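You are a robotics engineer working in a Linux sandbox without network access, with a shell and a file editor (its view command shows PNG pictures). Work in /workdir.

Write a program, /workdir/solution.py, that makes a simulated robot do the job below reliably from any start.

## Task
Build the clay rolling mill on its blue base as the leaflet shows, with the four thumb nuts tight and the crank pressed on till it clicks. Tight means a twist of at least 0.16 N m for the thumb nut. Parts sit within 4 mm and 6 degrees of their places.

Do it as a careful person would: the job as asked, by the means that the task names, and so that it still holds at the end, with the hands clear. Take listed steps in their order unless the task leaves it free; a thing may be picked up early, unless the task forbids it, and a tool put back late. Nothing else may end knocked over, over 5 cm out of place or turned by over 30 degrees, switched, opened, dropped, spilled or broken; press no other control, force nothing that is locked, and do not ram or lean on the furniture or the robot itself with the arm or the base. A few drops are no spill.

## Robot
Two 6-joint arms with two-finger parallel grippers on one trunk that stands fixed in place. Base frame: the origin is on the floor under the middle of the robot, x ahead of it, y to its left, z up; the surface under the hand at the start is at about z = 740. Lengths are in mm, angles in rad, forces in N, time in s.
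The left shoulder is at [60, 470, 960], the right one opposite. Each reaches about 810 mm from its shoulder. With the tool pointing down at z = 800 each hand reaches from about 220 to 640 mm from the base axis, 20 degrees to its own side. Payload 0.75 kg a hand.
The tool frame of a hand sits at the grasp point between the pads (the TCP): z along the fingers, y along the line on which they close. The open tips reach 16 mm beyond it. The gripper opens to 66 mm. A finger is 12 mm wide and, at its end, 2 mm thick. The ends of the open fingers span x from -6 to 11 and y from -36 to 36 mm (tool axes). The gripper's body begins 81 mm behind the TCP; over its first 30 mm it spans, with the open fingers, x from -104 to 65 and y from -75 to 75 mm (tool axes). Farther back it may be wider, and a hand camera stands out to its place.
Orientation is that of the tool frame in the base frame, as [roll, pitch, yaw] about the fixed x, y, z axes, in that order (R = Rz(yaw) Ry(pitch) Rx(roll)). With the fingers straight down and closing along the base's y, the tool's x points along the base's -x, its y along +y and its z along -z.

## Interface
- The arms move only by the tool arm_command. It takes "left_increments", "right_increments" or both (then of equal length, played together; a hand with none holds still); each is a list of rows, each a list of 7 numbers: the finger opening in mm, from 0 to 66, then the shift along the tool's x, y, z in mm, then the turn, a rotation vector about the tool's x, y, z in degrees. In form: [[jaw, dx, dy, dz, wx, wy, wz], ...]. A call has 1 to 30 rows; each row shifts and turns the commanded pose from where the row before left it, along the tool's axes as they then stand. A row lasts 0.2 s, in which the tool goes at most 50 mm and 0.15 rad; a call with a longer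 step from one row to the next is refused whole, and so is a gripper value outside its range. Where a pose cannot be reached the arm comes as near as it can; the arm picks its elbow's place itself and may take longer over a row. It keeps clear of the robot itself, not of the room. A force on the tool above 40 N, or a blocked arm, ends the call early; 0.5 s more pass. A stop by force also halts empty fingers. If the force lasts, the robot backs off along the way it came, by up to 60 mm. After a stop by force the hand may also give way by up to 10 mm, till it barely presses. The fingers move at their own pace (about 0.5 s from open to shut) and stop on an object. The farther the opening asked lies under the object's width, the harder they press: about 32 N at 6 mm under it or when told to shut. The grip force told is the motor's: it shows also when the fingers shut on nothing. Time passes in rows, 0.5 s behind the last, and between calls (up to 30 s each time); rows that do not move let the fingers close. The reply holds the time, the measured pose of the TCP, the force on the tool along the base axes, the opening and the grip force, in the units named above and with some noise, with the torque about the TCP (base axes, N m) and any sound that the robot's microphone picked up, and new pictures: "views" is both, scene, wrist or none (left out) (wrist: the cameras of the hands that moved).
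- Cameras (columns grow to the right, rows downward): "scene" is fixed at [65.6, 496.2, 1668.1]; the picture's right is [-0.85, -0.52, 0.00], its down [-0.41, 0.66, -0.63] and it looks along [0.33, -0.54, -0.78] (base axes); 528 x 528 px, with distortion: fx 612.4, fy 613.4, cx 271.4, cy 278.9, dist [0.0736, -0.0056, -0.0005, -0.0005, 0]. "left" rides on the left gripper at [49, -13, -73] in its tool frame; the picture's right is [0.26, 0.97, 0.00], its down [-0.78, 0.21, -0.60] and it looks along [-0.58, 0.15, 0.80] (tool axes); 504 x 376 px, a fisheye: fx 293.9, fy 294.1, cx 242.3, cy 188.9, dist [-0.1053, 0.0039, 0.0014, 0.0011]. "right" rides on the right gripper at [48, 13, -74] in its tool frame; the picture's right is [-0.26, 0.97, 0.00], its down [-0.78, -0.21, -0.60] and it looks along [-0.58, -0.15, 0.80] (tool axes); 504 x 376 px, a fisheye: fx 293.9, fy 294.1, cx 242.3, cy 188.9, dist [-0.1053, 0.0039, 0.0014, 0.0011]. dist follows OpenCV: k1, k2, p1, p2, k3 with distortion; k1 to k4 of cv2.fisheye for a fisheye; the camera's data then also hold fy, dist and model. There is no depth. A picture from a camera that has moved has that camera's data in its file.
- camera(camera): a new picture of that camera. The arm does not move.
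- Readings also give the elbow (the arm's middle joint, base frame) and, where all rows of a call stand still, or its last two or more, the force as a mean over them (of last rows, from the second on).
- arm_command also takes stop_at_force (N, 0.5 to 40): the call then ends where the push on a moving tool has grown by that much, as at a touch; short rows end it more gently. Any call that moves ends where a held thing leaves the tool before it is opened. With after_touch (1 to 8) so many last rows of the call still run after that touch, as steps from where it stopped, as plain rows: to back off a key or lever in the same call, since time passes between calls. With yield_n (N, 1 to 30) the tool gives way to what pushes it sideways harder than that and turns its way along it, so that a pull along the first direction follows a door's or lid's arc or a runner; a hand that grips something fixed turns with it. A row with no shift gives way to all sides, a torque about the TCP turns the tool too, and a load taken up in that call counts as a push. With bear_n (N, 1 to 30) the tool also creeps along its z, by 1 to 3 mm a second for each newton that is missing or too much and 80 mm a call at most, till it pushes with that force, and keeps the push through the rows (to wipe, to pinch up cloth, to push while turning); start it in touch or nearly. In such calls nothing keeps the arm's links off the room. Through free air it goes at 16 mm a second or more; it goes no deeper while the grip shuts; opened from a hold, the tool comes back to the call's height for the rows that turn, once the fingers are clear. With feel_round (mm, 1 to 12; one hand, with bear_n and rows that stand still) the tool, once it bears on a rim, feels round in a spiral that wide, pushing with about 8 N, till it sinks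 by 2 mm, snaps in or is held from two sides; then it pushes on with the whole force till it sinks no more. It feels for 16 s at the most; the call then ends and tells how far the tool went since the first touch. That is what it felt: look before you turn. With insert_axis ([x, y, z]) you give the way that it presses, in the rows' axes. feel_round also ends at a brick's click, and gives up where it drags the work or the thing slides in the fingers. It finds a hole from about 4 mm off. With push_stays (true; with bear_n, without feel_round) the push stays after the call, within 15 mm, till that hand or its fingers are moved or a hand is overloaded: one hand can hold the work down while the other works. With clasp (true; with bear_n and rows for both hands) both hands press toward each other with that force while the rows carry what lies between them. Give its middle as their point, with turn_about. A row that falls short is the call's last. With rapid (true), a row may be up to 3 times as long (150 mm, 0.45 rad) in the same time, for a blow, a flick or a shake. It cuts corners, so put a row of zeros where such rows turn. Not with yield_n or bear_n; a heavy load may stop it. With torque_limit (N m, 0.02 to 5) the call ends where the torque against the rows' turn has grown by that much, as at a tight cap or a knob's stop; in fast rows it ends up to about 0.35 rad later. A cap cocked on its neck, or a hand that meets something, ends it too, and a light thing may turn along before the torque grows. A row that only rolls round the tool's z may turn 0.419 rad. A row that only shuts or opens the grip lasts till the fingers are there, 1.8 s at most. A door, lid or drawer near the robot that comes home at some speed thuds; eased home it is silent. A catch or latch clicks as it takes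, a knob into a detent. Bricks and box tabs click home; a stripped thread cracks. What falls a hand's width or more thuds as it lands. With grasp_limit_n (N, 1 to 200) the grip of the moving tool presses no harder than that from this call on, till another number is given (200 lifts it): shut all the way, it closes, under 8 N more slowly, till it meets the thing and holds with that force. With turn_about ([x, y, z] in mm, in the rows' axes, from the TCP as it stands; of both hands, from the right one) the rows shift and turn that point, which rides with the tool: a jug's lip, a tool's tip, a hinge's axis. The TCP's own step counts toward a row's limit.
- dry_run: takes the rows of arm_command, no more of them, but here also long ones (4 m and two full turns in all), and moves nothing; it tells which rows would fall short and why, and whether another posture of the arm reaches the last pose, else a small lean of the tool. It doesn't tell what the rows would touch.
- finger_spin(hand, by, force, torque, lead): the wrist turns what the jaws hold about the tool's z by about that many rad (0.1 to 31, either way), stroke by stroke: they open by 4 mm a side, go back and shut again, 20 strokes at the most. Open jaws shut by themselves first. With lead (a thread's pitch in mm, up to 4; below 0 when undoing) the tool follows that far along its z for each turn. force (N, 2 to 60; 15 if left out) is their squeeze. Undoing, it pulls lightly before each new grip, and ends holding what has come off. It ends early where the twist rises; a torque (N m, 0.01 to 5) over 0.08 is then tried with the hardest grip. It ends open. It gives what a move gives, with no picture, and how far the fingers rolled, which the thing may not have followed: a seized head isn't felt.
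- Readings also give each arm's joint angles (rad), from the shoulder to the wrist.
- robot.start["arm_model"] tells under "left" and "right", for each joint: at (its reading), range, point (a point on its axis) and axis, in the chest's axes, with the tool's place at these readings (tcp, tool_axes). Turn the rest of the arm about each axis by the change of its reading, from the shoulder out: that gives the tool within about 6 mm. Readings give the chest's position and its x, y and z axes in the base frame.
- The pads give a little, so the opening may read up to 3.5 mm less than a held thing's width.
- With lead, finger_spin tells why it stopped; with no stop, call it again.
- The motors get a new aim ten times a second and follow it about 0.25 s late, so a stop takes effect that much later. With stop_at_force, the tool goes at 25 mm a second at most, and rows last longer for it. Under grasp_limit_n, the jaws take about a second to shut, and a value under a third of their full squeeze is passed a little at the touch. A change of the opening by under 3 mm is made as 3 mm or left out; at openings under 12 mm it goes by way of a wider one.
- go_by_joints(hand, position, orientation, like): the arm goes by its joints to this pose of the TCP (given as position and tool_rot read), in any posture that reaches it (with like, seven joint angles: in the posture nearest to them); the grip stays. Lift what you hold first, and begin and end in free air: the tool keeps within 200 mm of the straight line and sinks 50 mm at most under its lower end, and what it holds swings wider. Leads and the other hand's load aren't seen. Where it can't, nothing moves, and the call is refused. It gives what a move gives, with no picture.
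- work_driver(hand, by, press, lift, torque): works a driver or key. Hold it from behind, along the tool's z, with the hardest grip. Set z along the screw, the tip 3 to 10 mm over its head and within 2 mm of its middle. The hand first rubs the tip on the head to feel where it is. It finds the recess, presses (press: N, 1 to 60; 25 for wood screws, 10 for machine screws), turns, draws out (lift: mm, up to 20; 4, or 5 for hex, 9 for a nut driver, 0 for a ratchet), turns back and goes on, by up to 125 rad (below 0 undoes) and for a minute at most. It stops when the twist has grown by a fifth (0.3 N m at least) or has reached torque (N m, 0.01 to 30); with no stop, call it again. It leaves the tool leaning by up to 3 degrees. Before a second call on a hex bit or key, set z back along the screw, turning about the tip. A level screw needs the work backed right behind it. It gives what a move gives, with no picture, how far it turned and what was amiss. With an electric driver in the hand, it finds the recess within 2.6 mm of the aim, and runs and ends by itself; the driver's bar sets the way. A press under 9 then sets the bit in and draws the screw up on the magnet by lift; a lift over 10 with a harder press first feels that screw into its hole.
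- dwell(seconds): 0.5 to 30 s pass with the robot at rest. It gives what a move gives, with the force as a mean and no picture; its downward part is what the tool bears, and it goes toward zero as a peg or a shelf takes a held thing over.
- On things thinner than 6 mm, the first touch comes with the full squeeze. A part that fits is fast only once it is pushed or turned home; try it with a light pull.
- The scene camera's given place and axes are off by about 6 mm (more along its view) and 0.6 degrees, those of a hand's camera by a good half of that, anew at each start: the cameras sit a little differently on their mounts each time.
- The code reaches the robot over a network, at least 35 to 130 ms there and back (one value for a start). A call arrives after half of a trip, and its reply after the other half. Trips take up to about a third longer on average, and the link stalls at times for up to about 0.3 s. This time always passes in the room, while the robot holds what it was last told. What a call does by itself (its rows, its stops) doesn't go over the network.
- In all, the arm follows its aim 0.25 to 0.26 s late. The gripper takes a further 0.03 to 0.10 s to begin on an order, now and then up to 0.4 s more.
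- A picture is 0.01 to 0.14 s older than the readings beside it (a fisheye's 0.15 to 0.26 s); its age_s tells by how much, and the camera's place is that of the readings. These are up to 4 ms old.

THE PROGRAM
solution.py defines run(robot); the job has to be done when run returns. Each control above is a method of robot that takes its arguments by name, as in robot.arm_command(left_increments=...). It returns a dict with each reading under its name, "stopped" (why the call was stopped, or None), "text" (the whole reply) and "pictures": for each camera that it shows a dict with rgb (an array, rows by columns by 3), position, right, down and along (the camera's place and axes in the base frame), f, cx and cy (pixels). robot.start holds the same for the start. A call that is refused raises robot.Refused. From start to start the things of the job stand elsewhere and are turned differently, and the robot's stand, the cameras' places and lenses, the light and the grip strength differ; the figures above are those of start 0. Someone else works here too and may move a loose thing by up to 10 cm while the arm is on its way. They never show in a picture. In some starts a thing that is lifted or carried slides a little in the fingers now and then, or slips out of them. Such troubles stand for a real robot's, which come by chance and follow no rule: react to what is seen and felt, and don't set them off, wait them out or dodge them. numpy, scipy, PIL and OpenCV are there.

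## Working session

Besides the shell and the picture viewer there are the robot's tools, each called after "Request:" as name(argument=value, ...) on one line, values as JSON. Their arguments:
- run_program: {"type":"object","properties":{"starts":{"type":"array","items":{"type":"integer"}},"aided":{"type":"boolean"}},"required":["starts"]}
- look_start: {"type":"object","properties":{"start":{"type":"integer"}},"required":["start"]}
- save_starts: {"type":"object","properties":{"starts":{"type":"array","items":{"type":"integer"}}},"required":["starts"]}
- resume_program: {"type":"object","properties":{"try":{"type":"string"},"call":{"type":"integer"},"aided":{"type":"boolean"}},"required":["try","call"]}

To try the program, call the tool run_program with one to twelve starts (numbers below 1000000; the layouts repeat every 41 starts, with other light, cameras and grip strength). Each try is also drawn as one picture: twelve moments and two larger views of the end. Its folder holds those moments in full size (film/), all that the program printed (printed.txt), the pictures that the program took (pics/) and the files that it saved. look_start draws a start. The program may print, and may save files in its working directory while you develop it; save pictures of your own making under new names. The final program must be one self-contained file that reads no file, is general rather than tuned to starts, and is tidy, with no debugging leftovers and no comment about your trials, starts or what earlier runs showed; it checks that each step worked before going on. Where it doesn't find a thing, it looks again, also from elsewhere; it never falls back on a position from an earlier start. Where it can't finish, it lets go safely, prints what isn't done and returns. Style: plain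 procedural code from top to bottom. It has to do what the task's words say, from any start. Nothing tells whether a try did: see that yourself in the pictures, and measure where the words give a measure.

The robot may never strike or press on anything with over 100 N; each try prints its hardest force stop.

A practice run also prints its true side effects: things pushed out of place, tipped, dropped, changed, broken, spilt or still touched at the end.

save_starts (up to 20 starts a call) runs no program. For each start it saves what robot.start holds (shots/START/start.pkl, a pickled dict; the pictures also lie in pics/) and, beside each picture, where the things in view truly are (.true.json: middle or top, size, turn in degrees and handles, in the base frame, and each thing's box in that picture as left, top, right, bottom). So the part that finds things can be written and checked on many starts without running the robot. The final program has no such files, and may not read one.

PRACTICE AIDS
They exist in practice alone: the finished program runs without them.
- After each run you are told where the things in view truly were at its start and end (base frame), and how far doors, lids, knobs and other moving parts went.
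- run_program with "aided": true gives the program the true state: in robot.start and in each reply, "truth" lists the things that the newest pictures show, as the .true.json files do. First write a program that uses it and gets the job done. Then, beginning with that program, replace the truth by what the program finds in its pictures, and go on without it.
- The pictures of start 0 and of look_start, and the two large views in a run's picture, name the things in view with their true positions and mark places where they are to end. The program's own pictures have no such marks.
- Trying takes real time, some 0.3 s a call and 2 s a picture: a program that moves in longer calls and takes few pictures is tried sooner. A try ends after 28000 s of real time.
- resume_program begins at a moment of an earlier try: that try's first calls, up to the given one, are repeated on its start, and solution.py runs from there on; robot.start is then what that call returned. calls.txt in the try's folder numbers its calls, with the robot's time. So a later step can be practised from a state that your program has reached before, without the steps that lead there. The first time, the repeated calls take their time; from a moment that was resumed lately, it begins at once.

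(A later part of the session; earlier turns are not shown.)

```bash
cd /workdir && wc -l dev/src/*.py dev/tail.py && cat dev/tail.py && cat dev/mk.sh
```

```text
   87 dev/src/a_geom.py
   83 dev/src/b_kin.py
  140 dev/src/c_move.py
  119 dev/src/d_kit.py
  553 dev/src/e_see.py
  277 dev/src/f_plan.py
  139 dev/src/g_order.py
  186 dev/src/h_hands.py
  267 dev/src/i_task.py
  114 dev/tail.py
 1965 total


# ================================================================ DEV ONLY
import pickle, sys, time, os, traceback, functools
np.set_printoptions(suppress=True, linewidth=200, precision=1)
DEV = Record(calls=0, job=None, depth=0, t0=time.time(), clock=0, truth=[])
ALLKINDS = {k.name: k for k in KINDS + [REST]}
NAMES = {'rolling mill base': BASE, 'bearing block': BEARING, 'spacer block': SPACER, 'cap block': CAP, 'idle roller': IDLER, 'drive roller': DRIVER, 'feed board': BOARD, 'thumb nut': NUT, 'hand crank': CRANK, 'roller rest': REST}
def say(*a):
    print(f'[{DEV.calls:4d}]' + '  ' * DEV.depth, *a, file=DEV.out, flush=True)
class Spy:
    def __init__(s, robot): s.r = robot; s.start = robot.start
    def __getattr__(s, n):
        f = getattr(s.r, n)
        def g(**kw):
            DEV.calls += 1
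            r = f(**kw); DEV.clock = r.get('clock', DEV.clock)
            if r.get('truth'): DEV.truth = r['truth']['things'] if isinstance(r['truth'], dict) else r['truth']
            extra = [l for l in r['text'].split('\n') if l.strip() and not l.startswith(('clock', 'left_', 'right_', 'chest', 'It is shown', 'picture', 'Picture'))]
            if (r.get('stopped') and 'torque grew' not in r['stopped']) or n != 'arm_command' or 'heard' in r['text']: say('!!', n, 'stopped:', str(r.get('stopped'))[:90], '|', ' / '.join(l for l in extra if not l.startswith(('stopped', 'left joints', 'right joints')))[:300])
            DEV.trace.append((DEV.calls, n, {k: v for k, v in kw.items() if 'incr' not in k}, {k: v for k, v in r.items() if k not in ('pictures', 'truth')}))
            return r
        return g
class Pk(pickle.Pickler):
    def persistent_id(s, o):
        if isinstance(o, Spy): return 'robot'
        if isinstance(o, Record) and ALLKINDS.get(getattr(o, 'name', None)) is o: return o.name
class Up(pickle.Unpickler):
    def persistent_load(s, i): return DEV.robot if i == 'robot' else ALLKINDS[i]
def slim(job):
    j = Record(**vars(job)); j.reply = {k: v for k, v in job.reply.items() if k != 'pictures'}; return j
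def checkpoint(job, label):
    with open(f'ck_{DEV.calls}.pkl', 'wb') as f: Pk(f).dump(slim(job))
    say('CHECKPOINT', label, f'clock {DEV.clock:.0f} real {time.time()-DEV.t0:.0f}')
def brief(v):
    if isinstance(v, Record):
        if hasattr(v, 'joints'): return v.name
        if hasattr(v, 'carrier'): return f'{v.kind.name}#{v.number}@{spot(v).round()}'
        if hasattr(v, 'entry'): return f'seat:{v.kind.name}{v.pose[:3,3]}'
        if hasattr(v, 'hold'): return f'way({v.arm.name} c{v.cost:.1f} lean{v.hold.lean} at{v.hold.tool[:3,3]} jaw{v.jaw})'
        if hasattr(v, 'take'): return f'move({brief(v.thing)} c{v.cost:.1f} to {v.goal[:3,3].round()})'
        return ''
    if isinstance(v, np.ndarray): return str(v[:3, 3] if v.shape == (4, 4) else v if v.size < 8 else '')
    if isinstance(v, list): return '[' + ' '.join(map(brief, v[:3])) + ']'
    return f'{v:.1f}' if isinstance(v, float) else str(v)
def traced(name, ck=False, after=None, quiet=False):
    f = globals().get(name)
    if f is None: return
    def g(job, *a, **kw):
        if ck and hasattr(job, 'reply') and not (name == 'fill_seat' and a[0].part is not None): checkpoint(job, name)
        if not quiet: say(name, *map(brief, a))
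        DEV.depth += 1
        try: r = f(job, *a, **kw)
        except Trouble as t:
            if not hasattr(t, 'said'): say('TROUBLE', t); t.said = 1
            raise
        finally: DEV.depth -= 1
        if after: after(r, job, *a, **kw)
        elif r is not None and r is not True and r is not False: say(name, '->', brief(r))
        return r
    globals()[name] = g
def overlay(job, view, arm, sc=1.5):
    im = cv2.resize((255 * (view.lens['rgb'][:, :, ::-1] / 255.) ** .75).astype(np.uint8), None, fx=sc, fy=sc, interpolation=cv2.INTER_CUBIC)
    cam = inverse(true_pose(arm) @ arm.mount); sc_ = [(t, cam @ place_of(t)) for t in job.things]
    for t, C in sc_:
        if C[2, 3] < -50 or norm(C[:3, 3]) > 420: continue
        e = outline(t.kind, inverse(C)[:3, 3]); e = e[in_sight(view, t.kind, C, e[:, :3], [(o.kind, inverse(D)) for o, D in sc_ if o is not t and norm(D[:3, 3] - C[:3, 3]) < 200])]
        if len(e):
            for q in project(view.lens, apply(C, e[:, :3])): cv2.circle(im, tuple(np.round(((q + .5) * sc - .5) * 4).astype(int)), 3, (255, 0, 255) if t.seen_at == job.looks else (0, 255, 255), -1, cv2.LINE_AA, 2)
    return im[::-1, ::-1]
def after_look(view, job, arm):
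    cv2.imwrite(f'v{DEV.calls:04d}.jpg', overlay(job, view, arm), [1, 85])
    near = [(t, r) for t, r in view.fits if r.range < 230 or t is job.base]
    say('look', arm.name[0], f'gap{arm.gap:.1f}', ' '.join(f'{t.kind.name[:3]}{t.number}:{r.share:.1f}/{r.support:.1f}/s{r.surprise:.1f}' for t, r in near), *([f'HELD {"" if just_seen(job, arm.held) else "UNSEEN"}', to_step(arm.held.pose)[:3]] if arm.held else []))
def after_settle(r, job, arm, T, within=0.6, point=(0, 0, 0), *a, **kw):
    m = correction(arm, T, point, (1, 1, 1))[1]; say('settle', r, m[:3], m[3:] / DEG, 'F', np.array(job.reply[arm.name + '_contact_force']))
def after_lower(r, job, arm, T, *a, **kw):
    m = correction(arm, T, (0, 0, 0), (1, 1, 1))[1]; say('feed', T[:3, 3], 'miss', m[:3], m[3:] / DEG, 'F', np.array(job.reply[arm.name + '_contact_force']))
def after_grip(r, job, arm, *a, **kw): say('grip', arm.name[0], a[0], 'gap', arm.gap, 'force', job.reply[arm.name + '_finger_force'])
_study = study
def study(job, arm, picture):
    if job.base is not None:
        with open(f's{DEV.calls:04d}.pkl', 'wb') as f: Pk(f).dump((slim(job), arm.name, picture, DEV.truth))
    return _study(job, arm, picture)
_forget = forget
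def forget(job, thing):
    if job.base is not None and thing.seen: say('FORGET', brief(thing))
    _forget(job, thing)
def dev_wrap():
    for n in ('bring_base_near', 'move_part', 'draw_base', 'fill_seat', 'fit_part', 'tighten', 'press_crank'): traced(n, True)
    traced('roll', after=lambda r, job, arm, *a, **kw: say('roll', r, round(arm.joints[5] / DEG, 1), 'tz', job.reply[arm.name + '_torque'][2]), quiet=True)
    for n in ('take', 'set_down', 'finish', 'stand_up', 'lower_part'): traced(n)
    def after_fit(r, job, arm, seat):
        t = seat.part; say('SEATED', seat.kind.name, 'seen', just_seen(job, t), to_step(inverse(seat.goal) @ t.pose) / [1, 1, 1, DEG, DEG, DEG])
    traced('fit_part', after=after_fit, quiet=True)
    traced('look', after=after_look, quiet=True); traced('settle', after=after_settle, quiet=True); traced('feed', after=after_lower, quiet=True); traced('grip', after=after_grip, quiet=True)
_run, _begin, _survey = run, begin, survey
def run(robot):
    global begin, survey
    DEV.out = open('out.txt', 'w'); DEV.robot = Spy(robot); DEV.trace = []; dev_wrap()
    try:
        if RESUME:
            job = Up(open(f'/workdir/runs/{RESUME[0]}/ck_{RESUME[1]}.pkl', 'rb')).load(); DEV.calls = RESUME[1]
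            if 'left_position' in robot.start: note_reply(job, robot.start)
            for k, v in dict(route=None, last_place={}, clicked=False).items(): vars(job).setdefault(k, v)
            for s_, n_ in zip(job.seats, make_seats()):
                for k in ('pose', 'entry', 'out'): setattr(s_, k, getattr(n_, k))
            begin, survey = (lambda r: job), (lambda j: None)
            if 'experiment' in globals(): return experiment(job)
        _run(DEV.robot)
    except Exception:
        say(traceback.format_exc()); print('CRASH', traceback.format_exc()[-600:])
    finally:
        say('END', f'clock {DEV.clock:.0f} real {time.time()-DEV.t0:.0f}'); pickle.dump(DEV.trace, open('trace.pkl', 'wb'))
#!/bin/bash
# mk.sh [try call [experiment.py]]
cd /workdir/dev; cat src/[a-y]*.py tail.py > ../solution.py
if [ -n "$1" ]; then echo "RESUME=('$1',$2)" >> ../solution.py; else echo "RESUME=None" >> ../solution.py; fi
if [ -n "$3" ]; then cat $3 >> ../solution.py; fi
python3 -m py_compile ../solution.py
```

```bash
cd /workdir && cat dev/src/i_task.py
```

```text
# ---------------------------------------------------------------- the job

def both_to(job, poses, pace=6.0):
    """Moves both tools at once, in step, on straight lines."""
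    count = int(max(apart(arm.aim, T)[0] for arm, T in zip(job.arms, poses)) / pace) + 1
    moves = []
    for arm, T in zip(job.arms, poses):
        path = [joints_for(arm, between(arm.aim, T, (k + 1) / count)) for k in range(count)]
        moves.append((arm, aims_along(arm, path)))
        arm.aim = T
    return play(job, moves)


def draw_base(job, route):
    """Takes the base by its two near studs and slides it along the route."""
    holds = [stud_hold(job, arm, route) for arm in job.arms]
    if any(hold is None for hold in holds):
        raise Trouble("the hands cannot get at the base's studs")
    for arm, hold in zip(job.arms, holds):
        arm.jaw = 26.0
        travel(job, arm, backed(place_of(job.base) @ hold, 75), alone=arm is job.arms[0])
        look(job, arm)
        if not just_seen(job, job.base) or apart(route[0], place_of(job.base))[0] > 15:
            return
        glide(job, arm, backed(place_of(job.base) @ hold, 40))
        settle(job, arm, backed(place_of(job.base) @ hold, 40), 1.5)
        glide(job, arm, place_of(job.base) @ hold, 8)
        settle(job, arm, place_of(job.base) @ hold, 1.0)
    for arm in job.arms:
        grip(job, arm, 0)
        arm.aim = true_pose(arm)
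    if all(near_width(arm, 8) for arm in job.arms):
        aimed = here = upright(job.base)
        holds = [inverse(here) @ true_pose(arm) for arm in job.arms]
        for goal in route[1:]:
            for _ in range(9):
                miss = goal[:3, 3] - here[:3, 3]
                if norm(miss) < 4 and abs(heading(here)) < 1.5 * DEG or apart(aimed, here)[0] > 45:
                    break
                aimed = shift(miss * min(1, 45 / norm(miss))) @ aimed @ spin(-0.6 * Z * heading(here))
                ended = both_to(job, [aimed @ hold for hold in holds])
                left, right = (true_pose(arm)[:3, 3] for arm in job.arms)
                across = [holds[0][:3, 3] - holds[1][:3, 3], left - right]
                R = turn(Z * np.diff([np.arctan2(v[1], v[0]) for v in across])[0])
                middle = (left + right - R @ (holds[0][:3, 3] + holds[1][:3, 3])) / 2
                here = frame(R, [*middle[:2], TABLE])
                if not ended:
                    aimed = here
                    for arm in job.arms:
                        arm.aim = true_pose(arm)
        both_to(job, [true_pose(arm) for arm in job.arms])
        put_on_table(job, job.base, here, 5, 3)
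    for arm in job.arms:
        grip(job, arm, 26)
    for arm in job.arms:
        glide(job, arm, backed(true_pose(arm), 75))
        look(job, arm)
    for arm in job.arms:
        park(job, arm)


def persist(job, tries, step, *arguments):
    """Repeats a step till it tells that it is done. After a mishap it starts anew from what is seen."""
    trouble = Trouble("it takes too many steps")
    for _ in range(tries):
        try:
            empty_hands(job)
            if step(job, *arguments):
                return
        except Trouble as mishap:
            trouble = mishap
    raise trouble


def bring_base_near(job):
    """One step toward having the base where both hands can work on it upright."""
    if job.route is None or apart(job.route[0], place_of(job.base))[0] > 15:
        job.route = route_for_base(job)
    if awkwardness(job, upright(job.base)) < awkwardness(job, job.route[-1]) + 1.5:
        return True
    for kind in KINDS[1:]:
        search(job, kind, lambda: len(loose(job, kind)) == kind.count)
    way = next_clearing(job, job.route)
    if way is None:
        draw_base(job, job.route)
    else:
        move_part(job, way)
    return False


# ---------------------------------------------------------------- fitting the parts

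ROLL_END, PITCH, TIGHT = 2.8, 1.25, 0.3


def tool_for(job, arm, seat, distance_out):
    """Where the tool stands when the part that it holds is that far from its seat."""
    return place_of(job.base) @ shift(seat.out * distance_out) @ seat.goal @ inverse(arm.held.pose)


def aim_at_seat(job, arm, seat):
    """Chooses how the held part is to sit, from how it lies in the fingers now."""
    way = way_to_fit(job, arm, seat, place_of(job.base), inverse(arm.held.pose), arm.width, obstacles(job), 2.5)
    if way.cost == np.inf:
        raise Trouble(f"the {seat.kind.name} cannot be fitted as it is held")
    seat.goal, seat.drop = inverse(place_of(job.base)) @ way.goal, way.drop


def start_part(job, arm, seat):
    """Brings the held part onto its studs or its shaft, or into its grooves or its pocket."""
    aim_at_seat(job, arm, seat)
    travel(job, arm, tool_for(job, arm, seat, seat.entry + 22))
    check_hand(job, arm)
    aim_at_seat(job, arm, seat)
    depth = 9 if seat.kind in (NUT, CRANK) else max(seat.drop, seat.entry - 14)
    u, v = across(seat.out)
    for aside in (0 * u, 0 * u, u, -u, v, -v):
        glide(job, arm, tool_for(job, arm, seat, seat.entry + 5), 8)
        settle(job, arm, tool_for(job, arm, seat, seat.entry + 5), 1.0, arm.held.pose[:3, 3], tries=5)
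        check_hand(job, arm)
        aside = shift(1.5 * aside)
        settle(job, arm, aside @ tool_for(job, arm, seat, seat.entry + 4), 0.4, arm.held.pose[:3, 3])
        if feed(job, arm, aside @ tool_for(job, arm, seat, depth), 3, out=place_of(job.base)[:3, :3] @ seat.out) < 3.5:
            return depth
    glide(job, arm, tool_for(job, arm, seat, seat.entry + 22), 8)
    raise Trouble(f"the {seat.kind.name} does not go in")


def hand_over(job, arm, thing, pose):
    """From now on the base carries the thing."""
    arm.held, thing.carrier, thing.pose = None, job.base, pose
    loosen(job, thing, (0.7, 0.7, 1.5), 0.7, afresh=True)


def lower_part(job, arm, seat, depth):
    """Lowers a block, a roller or a board the rest of its way and lets it go."""
    while depth > seat.drop:
        depth = max(seat.drop, depth - 30)
        feed(job, arm, tool_for(job, arm, seat, depth), 8)
    grip(job, arm, arm.width + 5)
    hand_over(job, arm, arm.held, seat.goal)
    glide(job, arm, backed(true_pose(arm), 25), 10)


def draw_tight(job, arm):
    """Turns a nut on in small steps. Tells whether the twist has come to TIGHT."""
    twists = [0]
    while len(twists) < 12 and arm.joints[5] < ROLL_END + 0.1:
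        roll(job, arm, joints_of(arm, arm.command)[5] + 3 * DEG)
        twists.append(job.reply[arm.name + "_torque"][2])
        if min(twists[-2:]) > TIGHT - 0.05 and max(twists[-2:]) > TIGHT:
            return True
    return False


def tighten(job, arm, seat):
    """Runs the nut that the fingers hold on its stud down the thread, stroke by stroke, and draws it tight."""
    nut, height = arm.held, 7.0
    for _ in range(16):
        before = arm.joints[5]
        met = not roll(job, arm, ROLL_END, 0.4 if height > 3.5 else 0.2, torque_limit=0.12)
        tight = met and draw_tight(job, arm)
        height -= PITCH * (arm.joints[5] - before) / (2 * np.pi)
        grip(job, arm, 37)
        arm.command = pose_of(arm, np.r_[joints_of(arm, arm.command)[:5], arm.joints[5]])
        hand_over(job, arm, nut, shift(Z * max(height, 0)) @ seat.pose)
        if tight:
            return
        roll(job, arm, -ROLL_END)
        look(job, arm)
        height = nut.pose[2, 3] - seat.pose[2, 3]
        T = frame(true_pose(arm)[:3, :3], apply(place_of(job.base) @ seat.pose, Z * (height + 20.5)))
        settle(job, arm, T, 1.2, slack=(0.5, 0.5, 0.8), tries=3)
        grip(job, arm, 0)
    grip(job, arm, 37)
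    raise Trouble("a thumb nut does not come tight")


def push_crank(job, arm, seat):
    """Pushes the held crank along its shaft, ever harder, and corrects each step so that the push stays straight."""
    for _ in range(26):
        left = seat.out @ (inverse(place_of(job.base)) @ place_of(arm.held) - seat.goal)[:3, 3]
        strained = joints_of(arm, arm.command) - arm.joints
        if job.clicked or left < -6:
            return
        if not nudge(job, arm, correction(arm, tool_for(job, arm, seat, left - 2.5), arm.held.pose[:3, 3], (0.5,) * 3)[0]):
            break
    # The joints' friction counts toward the force stop, so a slow push may be stopped too early; a brisk one is not.
    for share in (1.3, 1.6):
        if not job.clicked:
            play(job, [(arm, [arm.joints + share * strained] * 3)])


def press_crank(job, arm, seat):
    """Presses the crank home and lets it go."""
    job.clicked = False
    push_crank(job, arm, seat)
    play(job, [(arm, [arm.joints])])
    if not job.clicked:
        glide(job, arm, tool_for(job, arm, seat, seat.entry + 15), 5)
        raise Trouble("the crank does not click")
    grip(job, arm, 14)
    hand_over(job, arm, arm.held, seat.goal)
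    glide(job, arm, shift(-3 * Y) @ backed(true_pose(arm), 25), 8)


def fit_part(job, arm, seat):
    """Brings the held part to its seat and leaves it there."""
    thing = arm.held
    depth = start_part(job, arm, seat)
    if seat.kind is NUT:
        tighten(job, arm, seat)
    elif seat.kind is CRANK:
        press_crank(job, arm, seat)
    else:
        lower_part(job, arm, seat, depth)
    seat.part = thing
    glide(job, arm, shift(Z * 30) @ true_pose(arm))
    look(job, arm)


def fill_seat(job, seat):
    """One step toward having a part in this seat."""
    search(job, seat.kind, lambda: loose(job, seat.kind))
    thing = loose(job, seat.kind)[0]
    site, cloud = place_of(job.base), obstacles(job, thing)
    fitting = fitting_holds(job, seat, site, cloud)
    way = direct_way(job, seat.kind, place_of(thing), fitting, cloud)
    if way.cost < np.inf:
        take(job, thing, way)
        fit_part(job, way.arm, seat)
        return True
    way = next_move(job, thing, fitting, mill_cloud(job, site, seat), GRID[:0])
    if way.cost == np.inf:
        raise Trouble(f"no hand gets hold of the {seat.kind.name}")
    move_part(job, way)
    return False


def begin(robot):
    arms = [make_arm(robot.start, name) for name in ("left", "right")]
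    for arm in arms:
        arm.mount = find_mount(arm, robot.start["pictures"][arm.name])
    return Record(robot=robot, arms=arms, seats=make_seats(), things=[], base=None, route=None, count=0, looks=0,
                  leaflet=(720, 0), last_place={}, clicked=False, watched=np.zeros(len(GRID)), bare=np.zeros(len(GRID)))


def finish(job):
    """Lets go of everything and takes the hands out of the way."""
    empty_hands(job)
    for arm in job.arms:
        park(job, arm)


def run(robot):
    job = begin(robot)
    try:
        survey(job)
        persist(job, 30, bring_base_near)
        for seat in job.seats:
            if seat.part is None:
                persist(job, 10, fill_seat, seat)
    except Trouble as trouble:
        print("Not finished:", trouble)
    finish(job)
```

```bash
cd /workdir && cat dev/src/a_geom.py dev/src/b_kin.py dev/src/c_move.py dev/src/d_kit.py
```

```text
"""Builds the clay rolling mill from its kit, in the order of the leaflet."""
from itertools import product
from types import SimpleNamespace as Record

import cv2
import numpy as np

TABLE = 740.0
DEG = np.pi / 180
X, Y, Z = np.eye(3)
DOWN = np.diag([-1.0, 1.0, -1.0])


class Trouble(Exception):
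    """A step did not work."""


# ---------------------------------------------------------------- geometry

def norm(v):
    return float(np.linalg.norm(v))


def unit(v):
    return np.asarray(v, float) / (norm(v) + 1e-12)


def turn(v):
    return cv2.Rodrigues(np.array(v, float))[0]


def turn_vector(R):
    return cv2.Rodrigues(np.array(R, float))[0].ravel()


def frame(R=np.eye(3), p=(0, 0, 0)):
    T = np.eye(4)
    T[:3, :3], T[:3, 3] = R, p
    return T


def shift(p):
    return frame(p=p)


def spin(v, about=(0, 0, 0)):
    R = turn(v)
    return frame(R, about - R @ about)


def inverse(T):
    return frame(T[:3, :3].T, -T[:3, :3].T @ T[:3, 3])


def apply(T, P):
    return np.asarray(P, float) @ T[:3, :3].T + T[:3, 3]


def from_step(v):
    return frame(turn(v[3:]), v[:3])


def to_step(T):
    """Shift and turn vector of a frame; exact also for very small turns."""
    R = T[:3, :3]
    w = np.array([R[2, 1] - R[1, 2], R[0, 2] - R[2, 0], R[1, 0] - R[0, 1]]) / 2
    return np.r_[T[:3, 3], w if np.trace(R) > 2.9999 else turn_vector(R)]


def apart(A, B):
    """Distance in mm and angle in degrees between two frames."""
    step = to_step(inverse(A) @ B)
    return norm(step[:3]), norm(step[3:]) / DEG


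def between(A, B, share):
    return A @ from_step(share * to_step(inverse(A) @ B))


def heading(T):
    return np.arctan2(T[1, 0], T[0, 0])


def pointing(p, yaw=0.0, lean=0.0, roll=0.0):
    """Tool frame at p whose fingers lean from straight down toward the bearing yaw."""
    return frame(turn(Z * yaw * DEG) @ turn(-Y * lean * DEG) @ DOWN @ turn(Z * roll * DEG), p)


# ---------------------------------------------------------------- arm kinematics

JOINT_LOW = np.array([-2.6, -1.5, 0.3, -2.9, 0.25, -2.98])
JOINT_HIGH = np.array([2.6, 1.36, 2.8, 2.9, 2.15, 2.98])
# Spread of an arm's own errors: joint zeros, sag under weight, stand, tool, link lengths, and a passing rest.
ARM_SPREAD = np.r_[np.array([1.5, 1.4, 1.5, 3.5, 1.8, 2.8, 0.5, 0.7, 2, 2]) * DEG, [4] * 3, [0.7 * DEG] * 2,
                   [2.5] * 3, [0.7 * DEG] * 2, [2] * 2, [0.5] * 3, [0.15 * DEG] * 3]


def make_arm(start, name):
    model = start["arm_model"][name]
    shoulder, elbow, wrist = (np.array(model["point"][j]) for j in (1, 3, 5))
    arm = Record(name=name, kind=None, grey=np.full(3, 130.0), knows_grey=False, knows_base=False, slopes=None,
                 side=1 if name == "left" else -1, jaw=66.0, held=None, way=np.zeros(6),
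                 shoulder=shoulder + start["chest position"], errors=np.zeros(len(ARM_SPREAD)),
                 links=np.array([norm(elbow - shoulder), norm(wrist - elbow), norm(model["tcp"] - wrist)]))
    take_readings(arm, start)
    arm.command = arm.faded_at = arm.read
    return arm


def take_readings(arm, reply):
    roll, pitch, yaw = reply[arm.name + "_tool_rot"]
    arm.read = frame(turn(Z * yaw) @ turn(Y * pitch) @ turn(X * roll), reply[arm.name + "_position"])
    arm.joints = joints_of(arm, arm.read)
    arm.gap = reply[arm.name + "_finger_gap"]


def reach(arm, T):
    """Distance from the shoulder to the wrist."""
    return norm(T[:3, 3] - arm.links[2] * T[:3, 2] - arm.shoulder)


def joints_of(arm, T):
    upper, lower, hand = arm.links
    w = T[:3, 3] - hand * T[:3, 2] - arm.shoulder
    bend = np.arccos(np.clip((w @ w - upper ** 2 - lower ** 2) / (2 * upper * lower), -1, 1))
    tilt = np.arctan2(np.hypot(w[0], w[1]), w[2]) - np.arctan2(lower * np.sin(bend), upper + lower * np.cos(bend))
    waist = np.arctan2(w[1], w[0])
    R = (turn(Z * waist) @ turn(Y * (tilt + bend))).T @ T[:3, :3]
    return np.array([waist, tilt, bend, np.arctan2(R[1, 2], R[0, 2]), np.arccos(np.clip(R[2, 2], -1, 1)),
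                     np.arctan2(R[2, 1], -R[2, 0])])


def chain(q, links):
    """Joint axes, points on them, and the tool frame, all from the shoulder."""
    R, p, axes, points = np.eye(3), np.zeros(3), [], []
    for axis, angle, length in zip((Z, Y, Y, Z, Y, Z), q, (0, links[0], links[1], 0, 0, links[2])):
        axes.append(R @ axis)
        points.append(p)
        R = R @ turn(axis * angle)
        p = p + R[:, 2] * length
    return np.array(axes), np.array(points), frame(R, p)


def pose_of(arm, q):
    """The tool's pose as the motors reckon it."""
    return shift(arm.shoulder) @ chain(q, arm.links)[2]


def true_pose(arm, q=None, errors=None):
    """The tool's pose with the errors that the pictures have shown so far."""
    q = arm.joints if q is None else q
    e = arm.errors if errors is None else errors
    axes, points, T = chain(q, arm.links)
    masses = np.array([points[2] / 2, (points[2] + points[4]) / 2, T[:3, 3] - 110 * T[:3, 2]])
    angles = q + e[:6]
    for k, (j, first) in enumerate(((1, 0), (2, 1), (3, 2), (4, 2))):
        lever = np.array([0.008, 0.007, 0.009])[first:] @ (masses[first:] - points[j])
        angles[j] += e[6 + k] * (lever[0] * axes[j, 1] - lever[1] * axes[j, 0])
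    T = chain(angles, arm.links + np.r_[e[20:22], 0])[2]
    return frame(turn([e[13], e[14], 0]), arm.shoulder + e[10:13]) @ T @ from_step(np.r_[e[15:20], 0] + e[22:])


def joints_for(arm, T):
    """The joint readings at which the tool truly stands at T."""
    goal = T
    for _ in range(5):
        q = joints_of(arm, goal)
        goal = pose_of(arm, q) @ inverse(true_pose(arm, q)) @ T
    return joints_of(arm, goal)


# ---------------------------------------------------------------- moving the soft arms

# Friction lets a joint trail its aim by PLAY; weight pulls it off by DROOP.
PLAY = np.array([0.15, 1.1, 0.4, 0.22, 0.25, 0.22]) * DEG
DROOP = np.array([0, -0.5, 0, 0, 0, 0]) * DEG


def rows_for(arm, aims):
    rows = []
    for q in aims:
        T = pose_of(arm, q)
        step = to_step(inverse(arm.command) @ T)
        pieces = int(max(norm(step[:3]) / 48, norm(step[3:]) / 0.145)) + 1
        for k in range(pieces):
            part = between(arm.command, T, 1 / (pieces - k))
            step = to_step(inverse(arm.command) @ part)
            rows.append([float(v) for v in np.r_[arm.jaw, step[:3], step[3:] / DEG]])
            arm.command = part
    return rows


def note_reply(job, reply):
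    for arm in job.arms:
        take_readings(arm, reply)
    job.reply = reply
    job.clicked |= any(sound in str(reply.get("heard")) for sound in ("snap", "click"))


def near_width(arm, width):
    return -4.5 < arm.gap - width < 2.5


def send(job, moves, **options):
    """Sends rows for one arm or both. Tells whether they ran to their end."""
    note_reply(job, job.robot.arm_command(**{arm.name + "_increments": rows for arm, rows in moves}, **options))
    for arm, _ in moves:
        if job.reply["stopped"]:
            arm.command = arm.read
        if arm.held is not None and arm.jaw == 0 and arm.gap < arm.width - 4.5:
            thing = arm.held
            forget(job, thing)
            arm.held = None
            raise Trouble(f"the {thing.kind.name} slipped out of the fingers")
    return not job.reply["stopped"]


def play(job, moves, **options):
    """Plays joint aims for one arm or both. Tells whether they ran to their end."""
    moves = [(arm, rows_for(arm, aims)) for arm, aims in moves]
    count = max(len(rows) for _, rows in moves)
    for arm, rows in moves:
        rows += [[arm.jaw, 0, 0, 0, 0, 0, 0]] * (count - len(rows))
    return all(send(job, [(arm, rows[k:k + 30]) for arm, rows in moves], **options) for k in range(0, count, 30))


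def aims_along(arm, path):
    """Aims that lead each joint by its friction, so that the arm itself keeps to the path."""
    aims, last = [], arm.joints
    for q in path:
        arm.way = np.where(np.abs(q - last) > 0.02 * DEG, np.sign(q - last), arm.way)
        aims.append(q + DROOP + PLAY * arm.way)
        last = q
    return aims


def paced(arm, path, pace):
    """Takes points from a joint path, pace mm apart, with a soft start and end."""
    path = np.array([arm.joints, *path])
    poses = [pose_of(arm, q) for q in path]
    steps = [apart(a, b) for a, b in zip(poses, poses[1:])]
    way = np.r_[0, np.cumsum([max(mm / pace, degrees / min(7.5, pace / 3), 1e-6) for mm, degrees in steps])]
    count = int(way[-1]) + (3 if way[-1] > 1.5 else 1)
    speed = np.minimum(np.minimum(np.arange(count), np.arange(count)[::-1]) * 0.35 + 0.35, 1)
    marks = np.cumsum(speed) / speed.sum() * way[-1]
    return np.array([np.interp(marks, way, path[:, j]) for j in range(6)]).T


def straight(arm, A, B):
    count = int(max(apart(A, B)[0] / 12, apart(A, B)[1] / 4)) + 1
    return [joints_for(arm, between(A, B, (k + 1) / count)) for k in range(count)]


def follow(job, arm, path, pace=35.0, **options):
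    return play(job, [(arm, aims_along(arm, paced(arm, path, pace)))], **options)


def glide(job, arm, T, pace=15.0, **options):
    """Moves the tool on a straight line to its true pose T."""
    return follow(job, arm, straight(arm, true_pose(arm), T), pace, **options)


def rest(job, arm, **options):
    return play(job, [(arm, [joints_of(arm, arm.command)])], **options)


def grip(job, arm, opening, **options):
    arm.jaw = float(np.clip(opening, 0, 66))
    rest(job, arm, **options)


def roll(job, arm, to, step=0.4, **options):
    """Turns the last joint alone, to this angle. Tells whether it got there."""
    angle = to - joints_of(arm, arm.command)[5]
    count = int(abs(angle) / step) + 1
    arm.command = arm.command @ spin(Z * angle)
    return send(job, [(arm, [[arm.jaw, 0, 0, 0, 0, 0, float(angle / count / DEG)]] * count)], **options)


def correction(arm, T, point, slack):
    """The joint step that best brings the tool to T, judged at a point of the tool."""
    now = true_pose(arm)
    axes, points, _ = chain(arm.joints, arm.links)
    at = apply(now, point)
    J = np.c_[np.cross(axes, at - arm.shoulder - points), axes].T
    miss = np.r_[apply(T, point) - at, turn_vector(T[:3, :3] @ now[:3, :3].T)]
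    weight = 1 / np.r_[slack, [0.5 * DEG] * 3]
    A = J * weight[:, None]
    ease = np.array([2, 0.2, 0.4, 0.15, 0.15, 0.5]) * DEG
    return np.linalg.solve(A.T @ A + np.diag(ease ** -2), A.T @ (weight * miss)), miss


def nudge(job, arm, step):
    active = np.abs(step) > np.array([0.03, 0.12, 0.07, 0.12, 0.12, 0.15]) * DEG
    reverse = active & (np.sign(step) != arm.way)
    aim = joints_of(arm, arm.command) + 0.9 * step * active + reverse * np.sign(step) * PLAY * [1, 1.6, 1, 1, 1, 1]
    arm.way = np.where(active, np.sign(step), arm.way)
    return play(job, [(arm, [aim])])


def settle(job, arm, T, within=0.6, point=(0, 0, 0), slack=(0.4, 0.4, 1.0), tries=8):
    """Corrects the aim from the readings till the tool stands at T in free air."""
    for _ in range(tries):
        step, miss = correction(arm, T, point, slack)
        if norm(miss[:3] / slack) * min(slack) < within and norm(miss[3:]) < (0.5 + 0.5 * within) * DEG:
            return True
        if not nudge(job, arm, step):
            return False
    return norm(miss[:3]) < 3 * within


# ---------------------------------------------------------------- the kit's shapes

def box(x, y, z, colour=None):
    low, high = np.array([x, y, z], float).T
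    return Record(form="box", a=low, b=high, colour=colour)


def rod(a, b, r, colour=None):
    return Record(form="rod", a=np.array(a, float), b=np.array(b, float), r=r, colour=colour)


def across(n):
    u = unit(np.cross(n, X if abs(n[0]) < 0.8 else Y))
    return u, np.cross(n, u)


def line(a, b, gap=3.0):
    """Points on an edge, each with the edge's direction."""
    a, b = np.array(a, float), np.array(b, float)
    count = max(2, round(norm(b - a) / gap))
    return np.c_[a + (np.arange(count)[:, None] + 0.5) / count * (b - a), np.tile(unit(b - a), (count, 1))]


def ring(centre, n, r, gap=3.0):
    u, v = across(n)
    angle = np.linspace(0, 2 * np.pi, max(12, int(6.3 * r / gap)), endpoint=False)[:, None]
    return np.c_[centre + r * (np.cos(angle) * u + np.sin(angle) * v), np.cos(angle) * v - np.sin(angle) * u]


def edges_of(solid):
    if solid.form == "rod":
        return np.vstack([ring(end, unit(solid.b - solid.a), solid.r) for end in (solid.a, solid.b)])
    corners = [np.where(high, solid.b, solid.a) for high in product((0, 1), repeat=3)]
    return np.vstack([line(corners[k], corners[k | bit]) for k in range(8) for bit in (1, 2, 4) if not k & bit])


def skin_of(solid, gap=5.0):
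    """Points on the faces of a solid."""
    if solid.form == "rod":
        n = unit(solid.b - solid.a)
        rings = [ring(c, n, solid.r, gap) for c in line(solid.a, solid.b, gap)[:, :3]]
        rings += [ring(c, n, 0.7 * solid.r, gap) for c in (solid.a, solid.b)]
        return np.vstack(rings)[:, :3]
    marks = [line(X * a, X * b, gap)[:, 0] for a, b in zip(solid.a, solid.b)]
    return np.array([p for k in range(3) for p in product(*marks[:k], (solid.a[k], solid.b[k]), *marks[k + 1:])])


def distance(solids, P):
    """Distance of each point from the nearest of the solids; below zero inside."""
    nearest = np.full(len(P), 1e3)
    for s in solids:
        if s.form == "box":
            out = np.maximum(s.a - P, P - s.b)
        else:
            n, Q = unit(s.b - s.a), P - (s.a + s.b) / 2
            out = np.c_[np.abs(Q @ n) - norm(s.b - s.a) / 2, np.linalg.norm(Q - np.outer(Q @ n, n), axis=1) - s.r]
        nearest = np.minimum(nearest, np.linalg.norm(np.maximum(out, 0), axis=1) + np.minimum(out.max(1), 0))
    return nearest


def make_kind(name, count, solids, marks=(), lies=0.0, period=np.pi):
    """marks: edges of holes; lies: height of its origin when at rest; period: turn after which it looks alike."""
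    kind = Record(name=name, count=count, solids=solids, lies=lies, period=period)
    kind.rims = [edges_of(s)[:, :3] for s in solids]
    kind.edges = np.vstack([edges_of(s) for s in solids] + list(marks))
    skins = [skin_of(s) for s in solids]
    kind.skin = np.vstack(skins)
    kind.paint = np.concatenate([[s.colour or ""] * len(p) for s, p in zip(solids, skins)])
    kind.cloud = np.vstack(kind.rims + skins)
    kind.middle = (kind.cloud.min(0) + kind.cloud.max(0)) / 2
    kind.radius = np.linalg.norm(kind.cloud - kind.middle, axis=1).max()
    kind.colour = solids[0].colour
    return kind


PLATE, STUD_TOP, STUD_X, STUD_Y, POCKET_X = 16.0, 126.0, 27.0, 66.2, 45.0
PAIR = (-1, 1)


def make_block(name, height, colour):
    holes = [ring(np.array([s * STUD_X, 0, height]), Z, 4.8, 2) for s in PAIR]
    return make_kind(name, 2, [box((-39, 39), (-10, 10), (0.9, height), colour)], holes)


def make_roller(name, journal, colour):
    solids = [rod((0, -54.5, 0), (0, 54.5, 0), 16, colour), rod((0, 0.6 - journal, 0), (0, 77.4, 0), 4.9)]
    return make_kind(name, 1, solids, lies=22.0, period=np.pi if journal == 78 else 2 * np.pi)


POCKET = [(-10.6, -30.7), (10.6, -30.7), (10.6, 30.7), (-10.6, 30.7)]
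BASE = make_kind("base", 1, [box((-75, 75), (-90, 90), (3, PLATE), "blue")] + [
    rod((s * STUD_X, t * STUD_Y, PLATE), (s * STUD_X, t * STUD_Y, STUD_TOP - 3), 3.8) for s in PAIR for t in PAIR], [
    line((s * POCKET_X + a[0], a[1], PLATE), (s * POCKET_X + b[0], b[1], PLATE))
    for s in PAIR for a, b in zip(POCKET, POCKET[1:] + POCKET)])
BEARING = make_block("bearing block", 30, "black")
SPACER = make_block("spacer", 37, "red")
CAP = make_block("cap", 30, "yellow")
IDLER = make_roller("idle roller", 78, "white")
DRIVER = make_roller("drive roller", 98, "green")
BOARD = make_kind("feed board", 2, [
    box((-26, 26), (-52, 52), (49, 54), "wood"), box((-9.5, 9.5), (-29.5, 29.5), (0, 49), "wood"),
    box((-26, 26), (-52, -44.3), (54, 70), "wood"), box((-26, 26), (44.3, 52), (54, 70), "wood")])
NUT = make_kind("thumb nut", 4, [rod(Z * 6.5, Z * 17.8, 12.5, "yellow"), rod(Z * 0.9, Z * 6.5, 8.3, "yellow")],
                [ring(Z * 17.8, Z, 4, 2)], period=0.1)
CRANK = make_kind("crank", 1, [
    rod((45.5, -24.5, 0), (45.5, -52.5, 0), 10.2, "orange"), rod((0, -0.4, 0), (0, -16, 0), 10.8, "black"),
    box((-9.5, 55), (-23.6, -16.3), (-9.3, 9.3), "black")], [ring(np.zeros(3), Y, 5.5, 2)], lies=11.0, period=2 * np.pi)
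KINDS = [BASE, BOARD, DRIVER, IDLER, SPACER, CAP, CRANK, BEARING, NUT]
# The wooden rest is placed from the rollers that lie on it.
REST = make_kind("roller rest", 1, [box((-57, 57), (-36, 36), (0, 6)), box((-55, 55), (-36, -25), (6, 12)),
                                    box((-55, 55), (25, 36), (6, 12))])

# One finger, from its pad outward, as two convex pieces.
FINGER = [np.array([(9.5, -0.5, 17.5), (-2, -0.5, 17.5), (9.5, 2.5, 17.5), (-28, 6, -56), (-28, 24, -56),
                    (19, 0, -38), (20.5, 26, -38)]),
          np.array([(x, y, z) for y in (3.5, 25.5) for x, z in (
              (19, -36), (24.5, -39.5), (27, -46), (26.5, -53), (23, -75), (-28, -75), (-28, -55))])]
```

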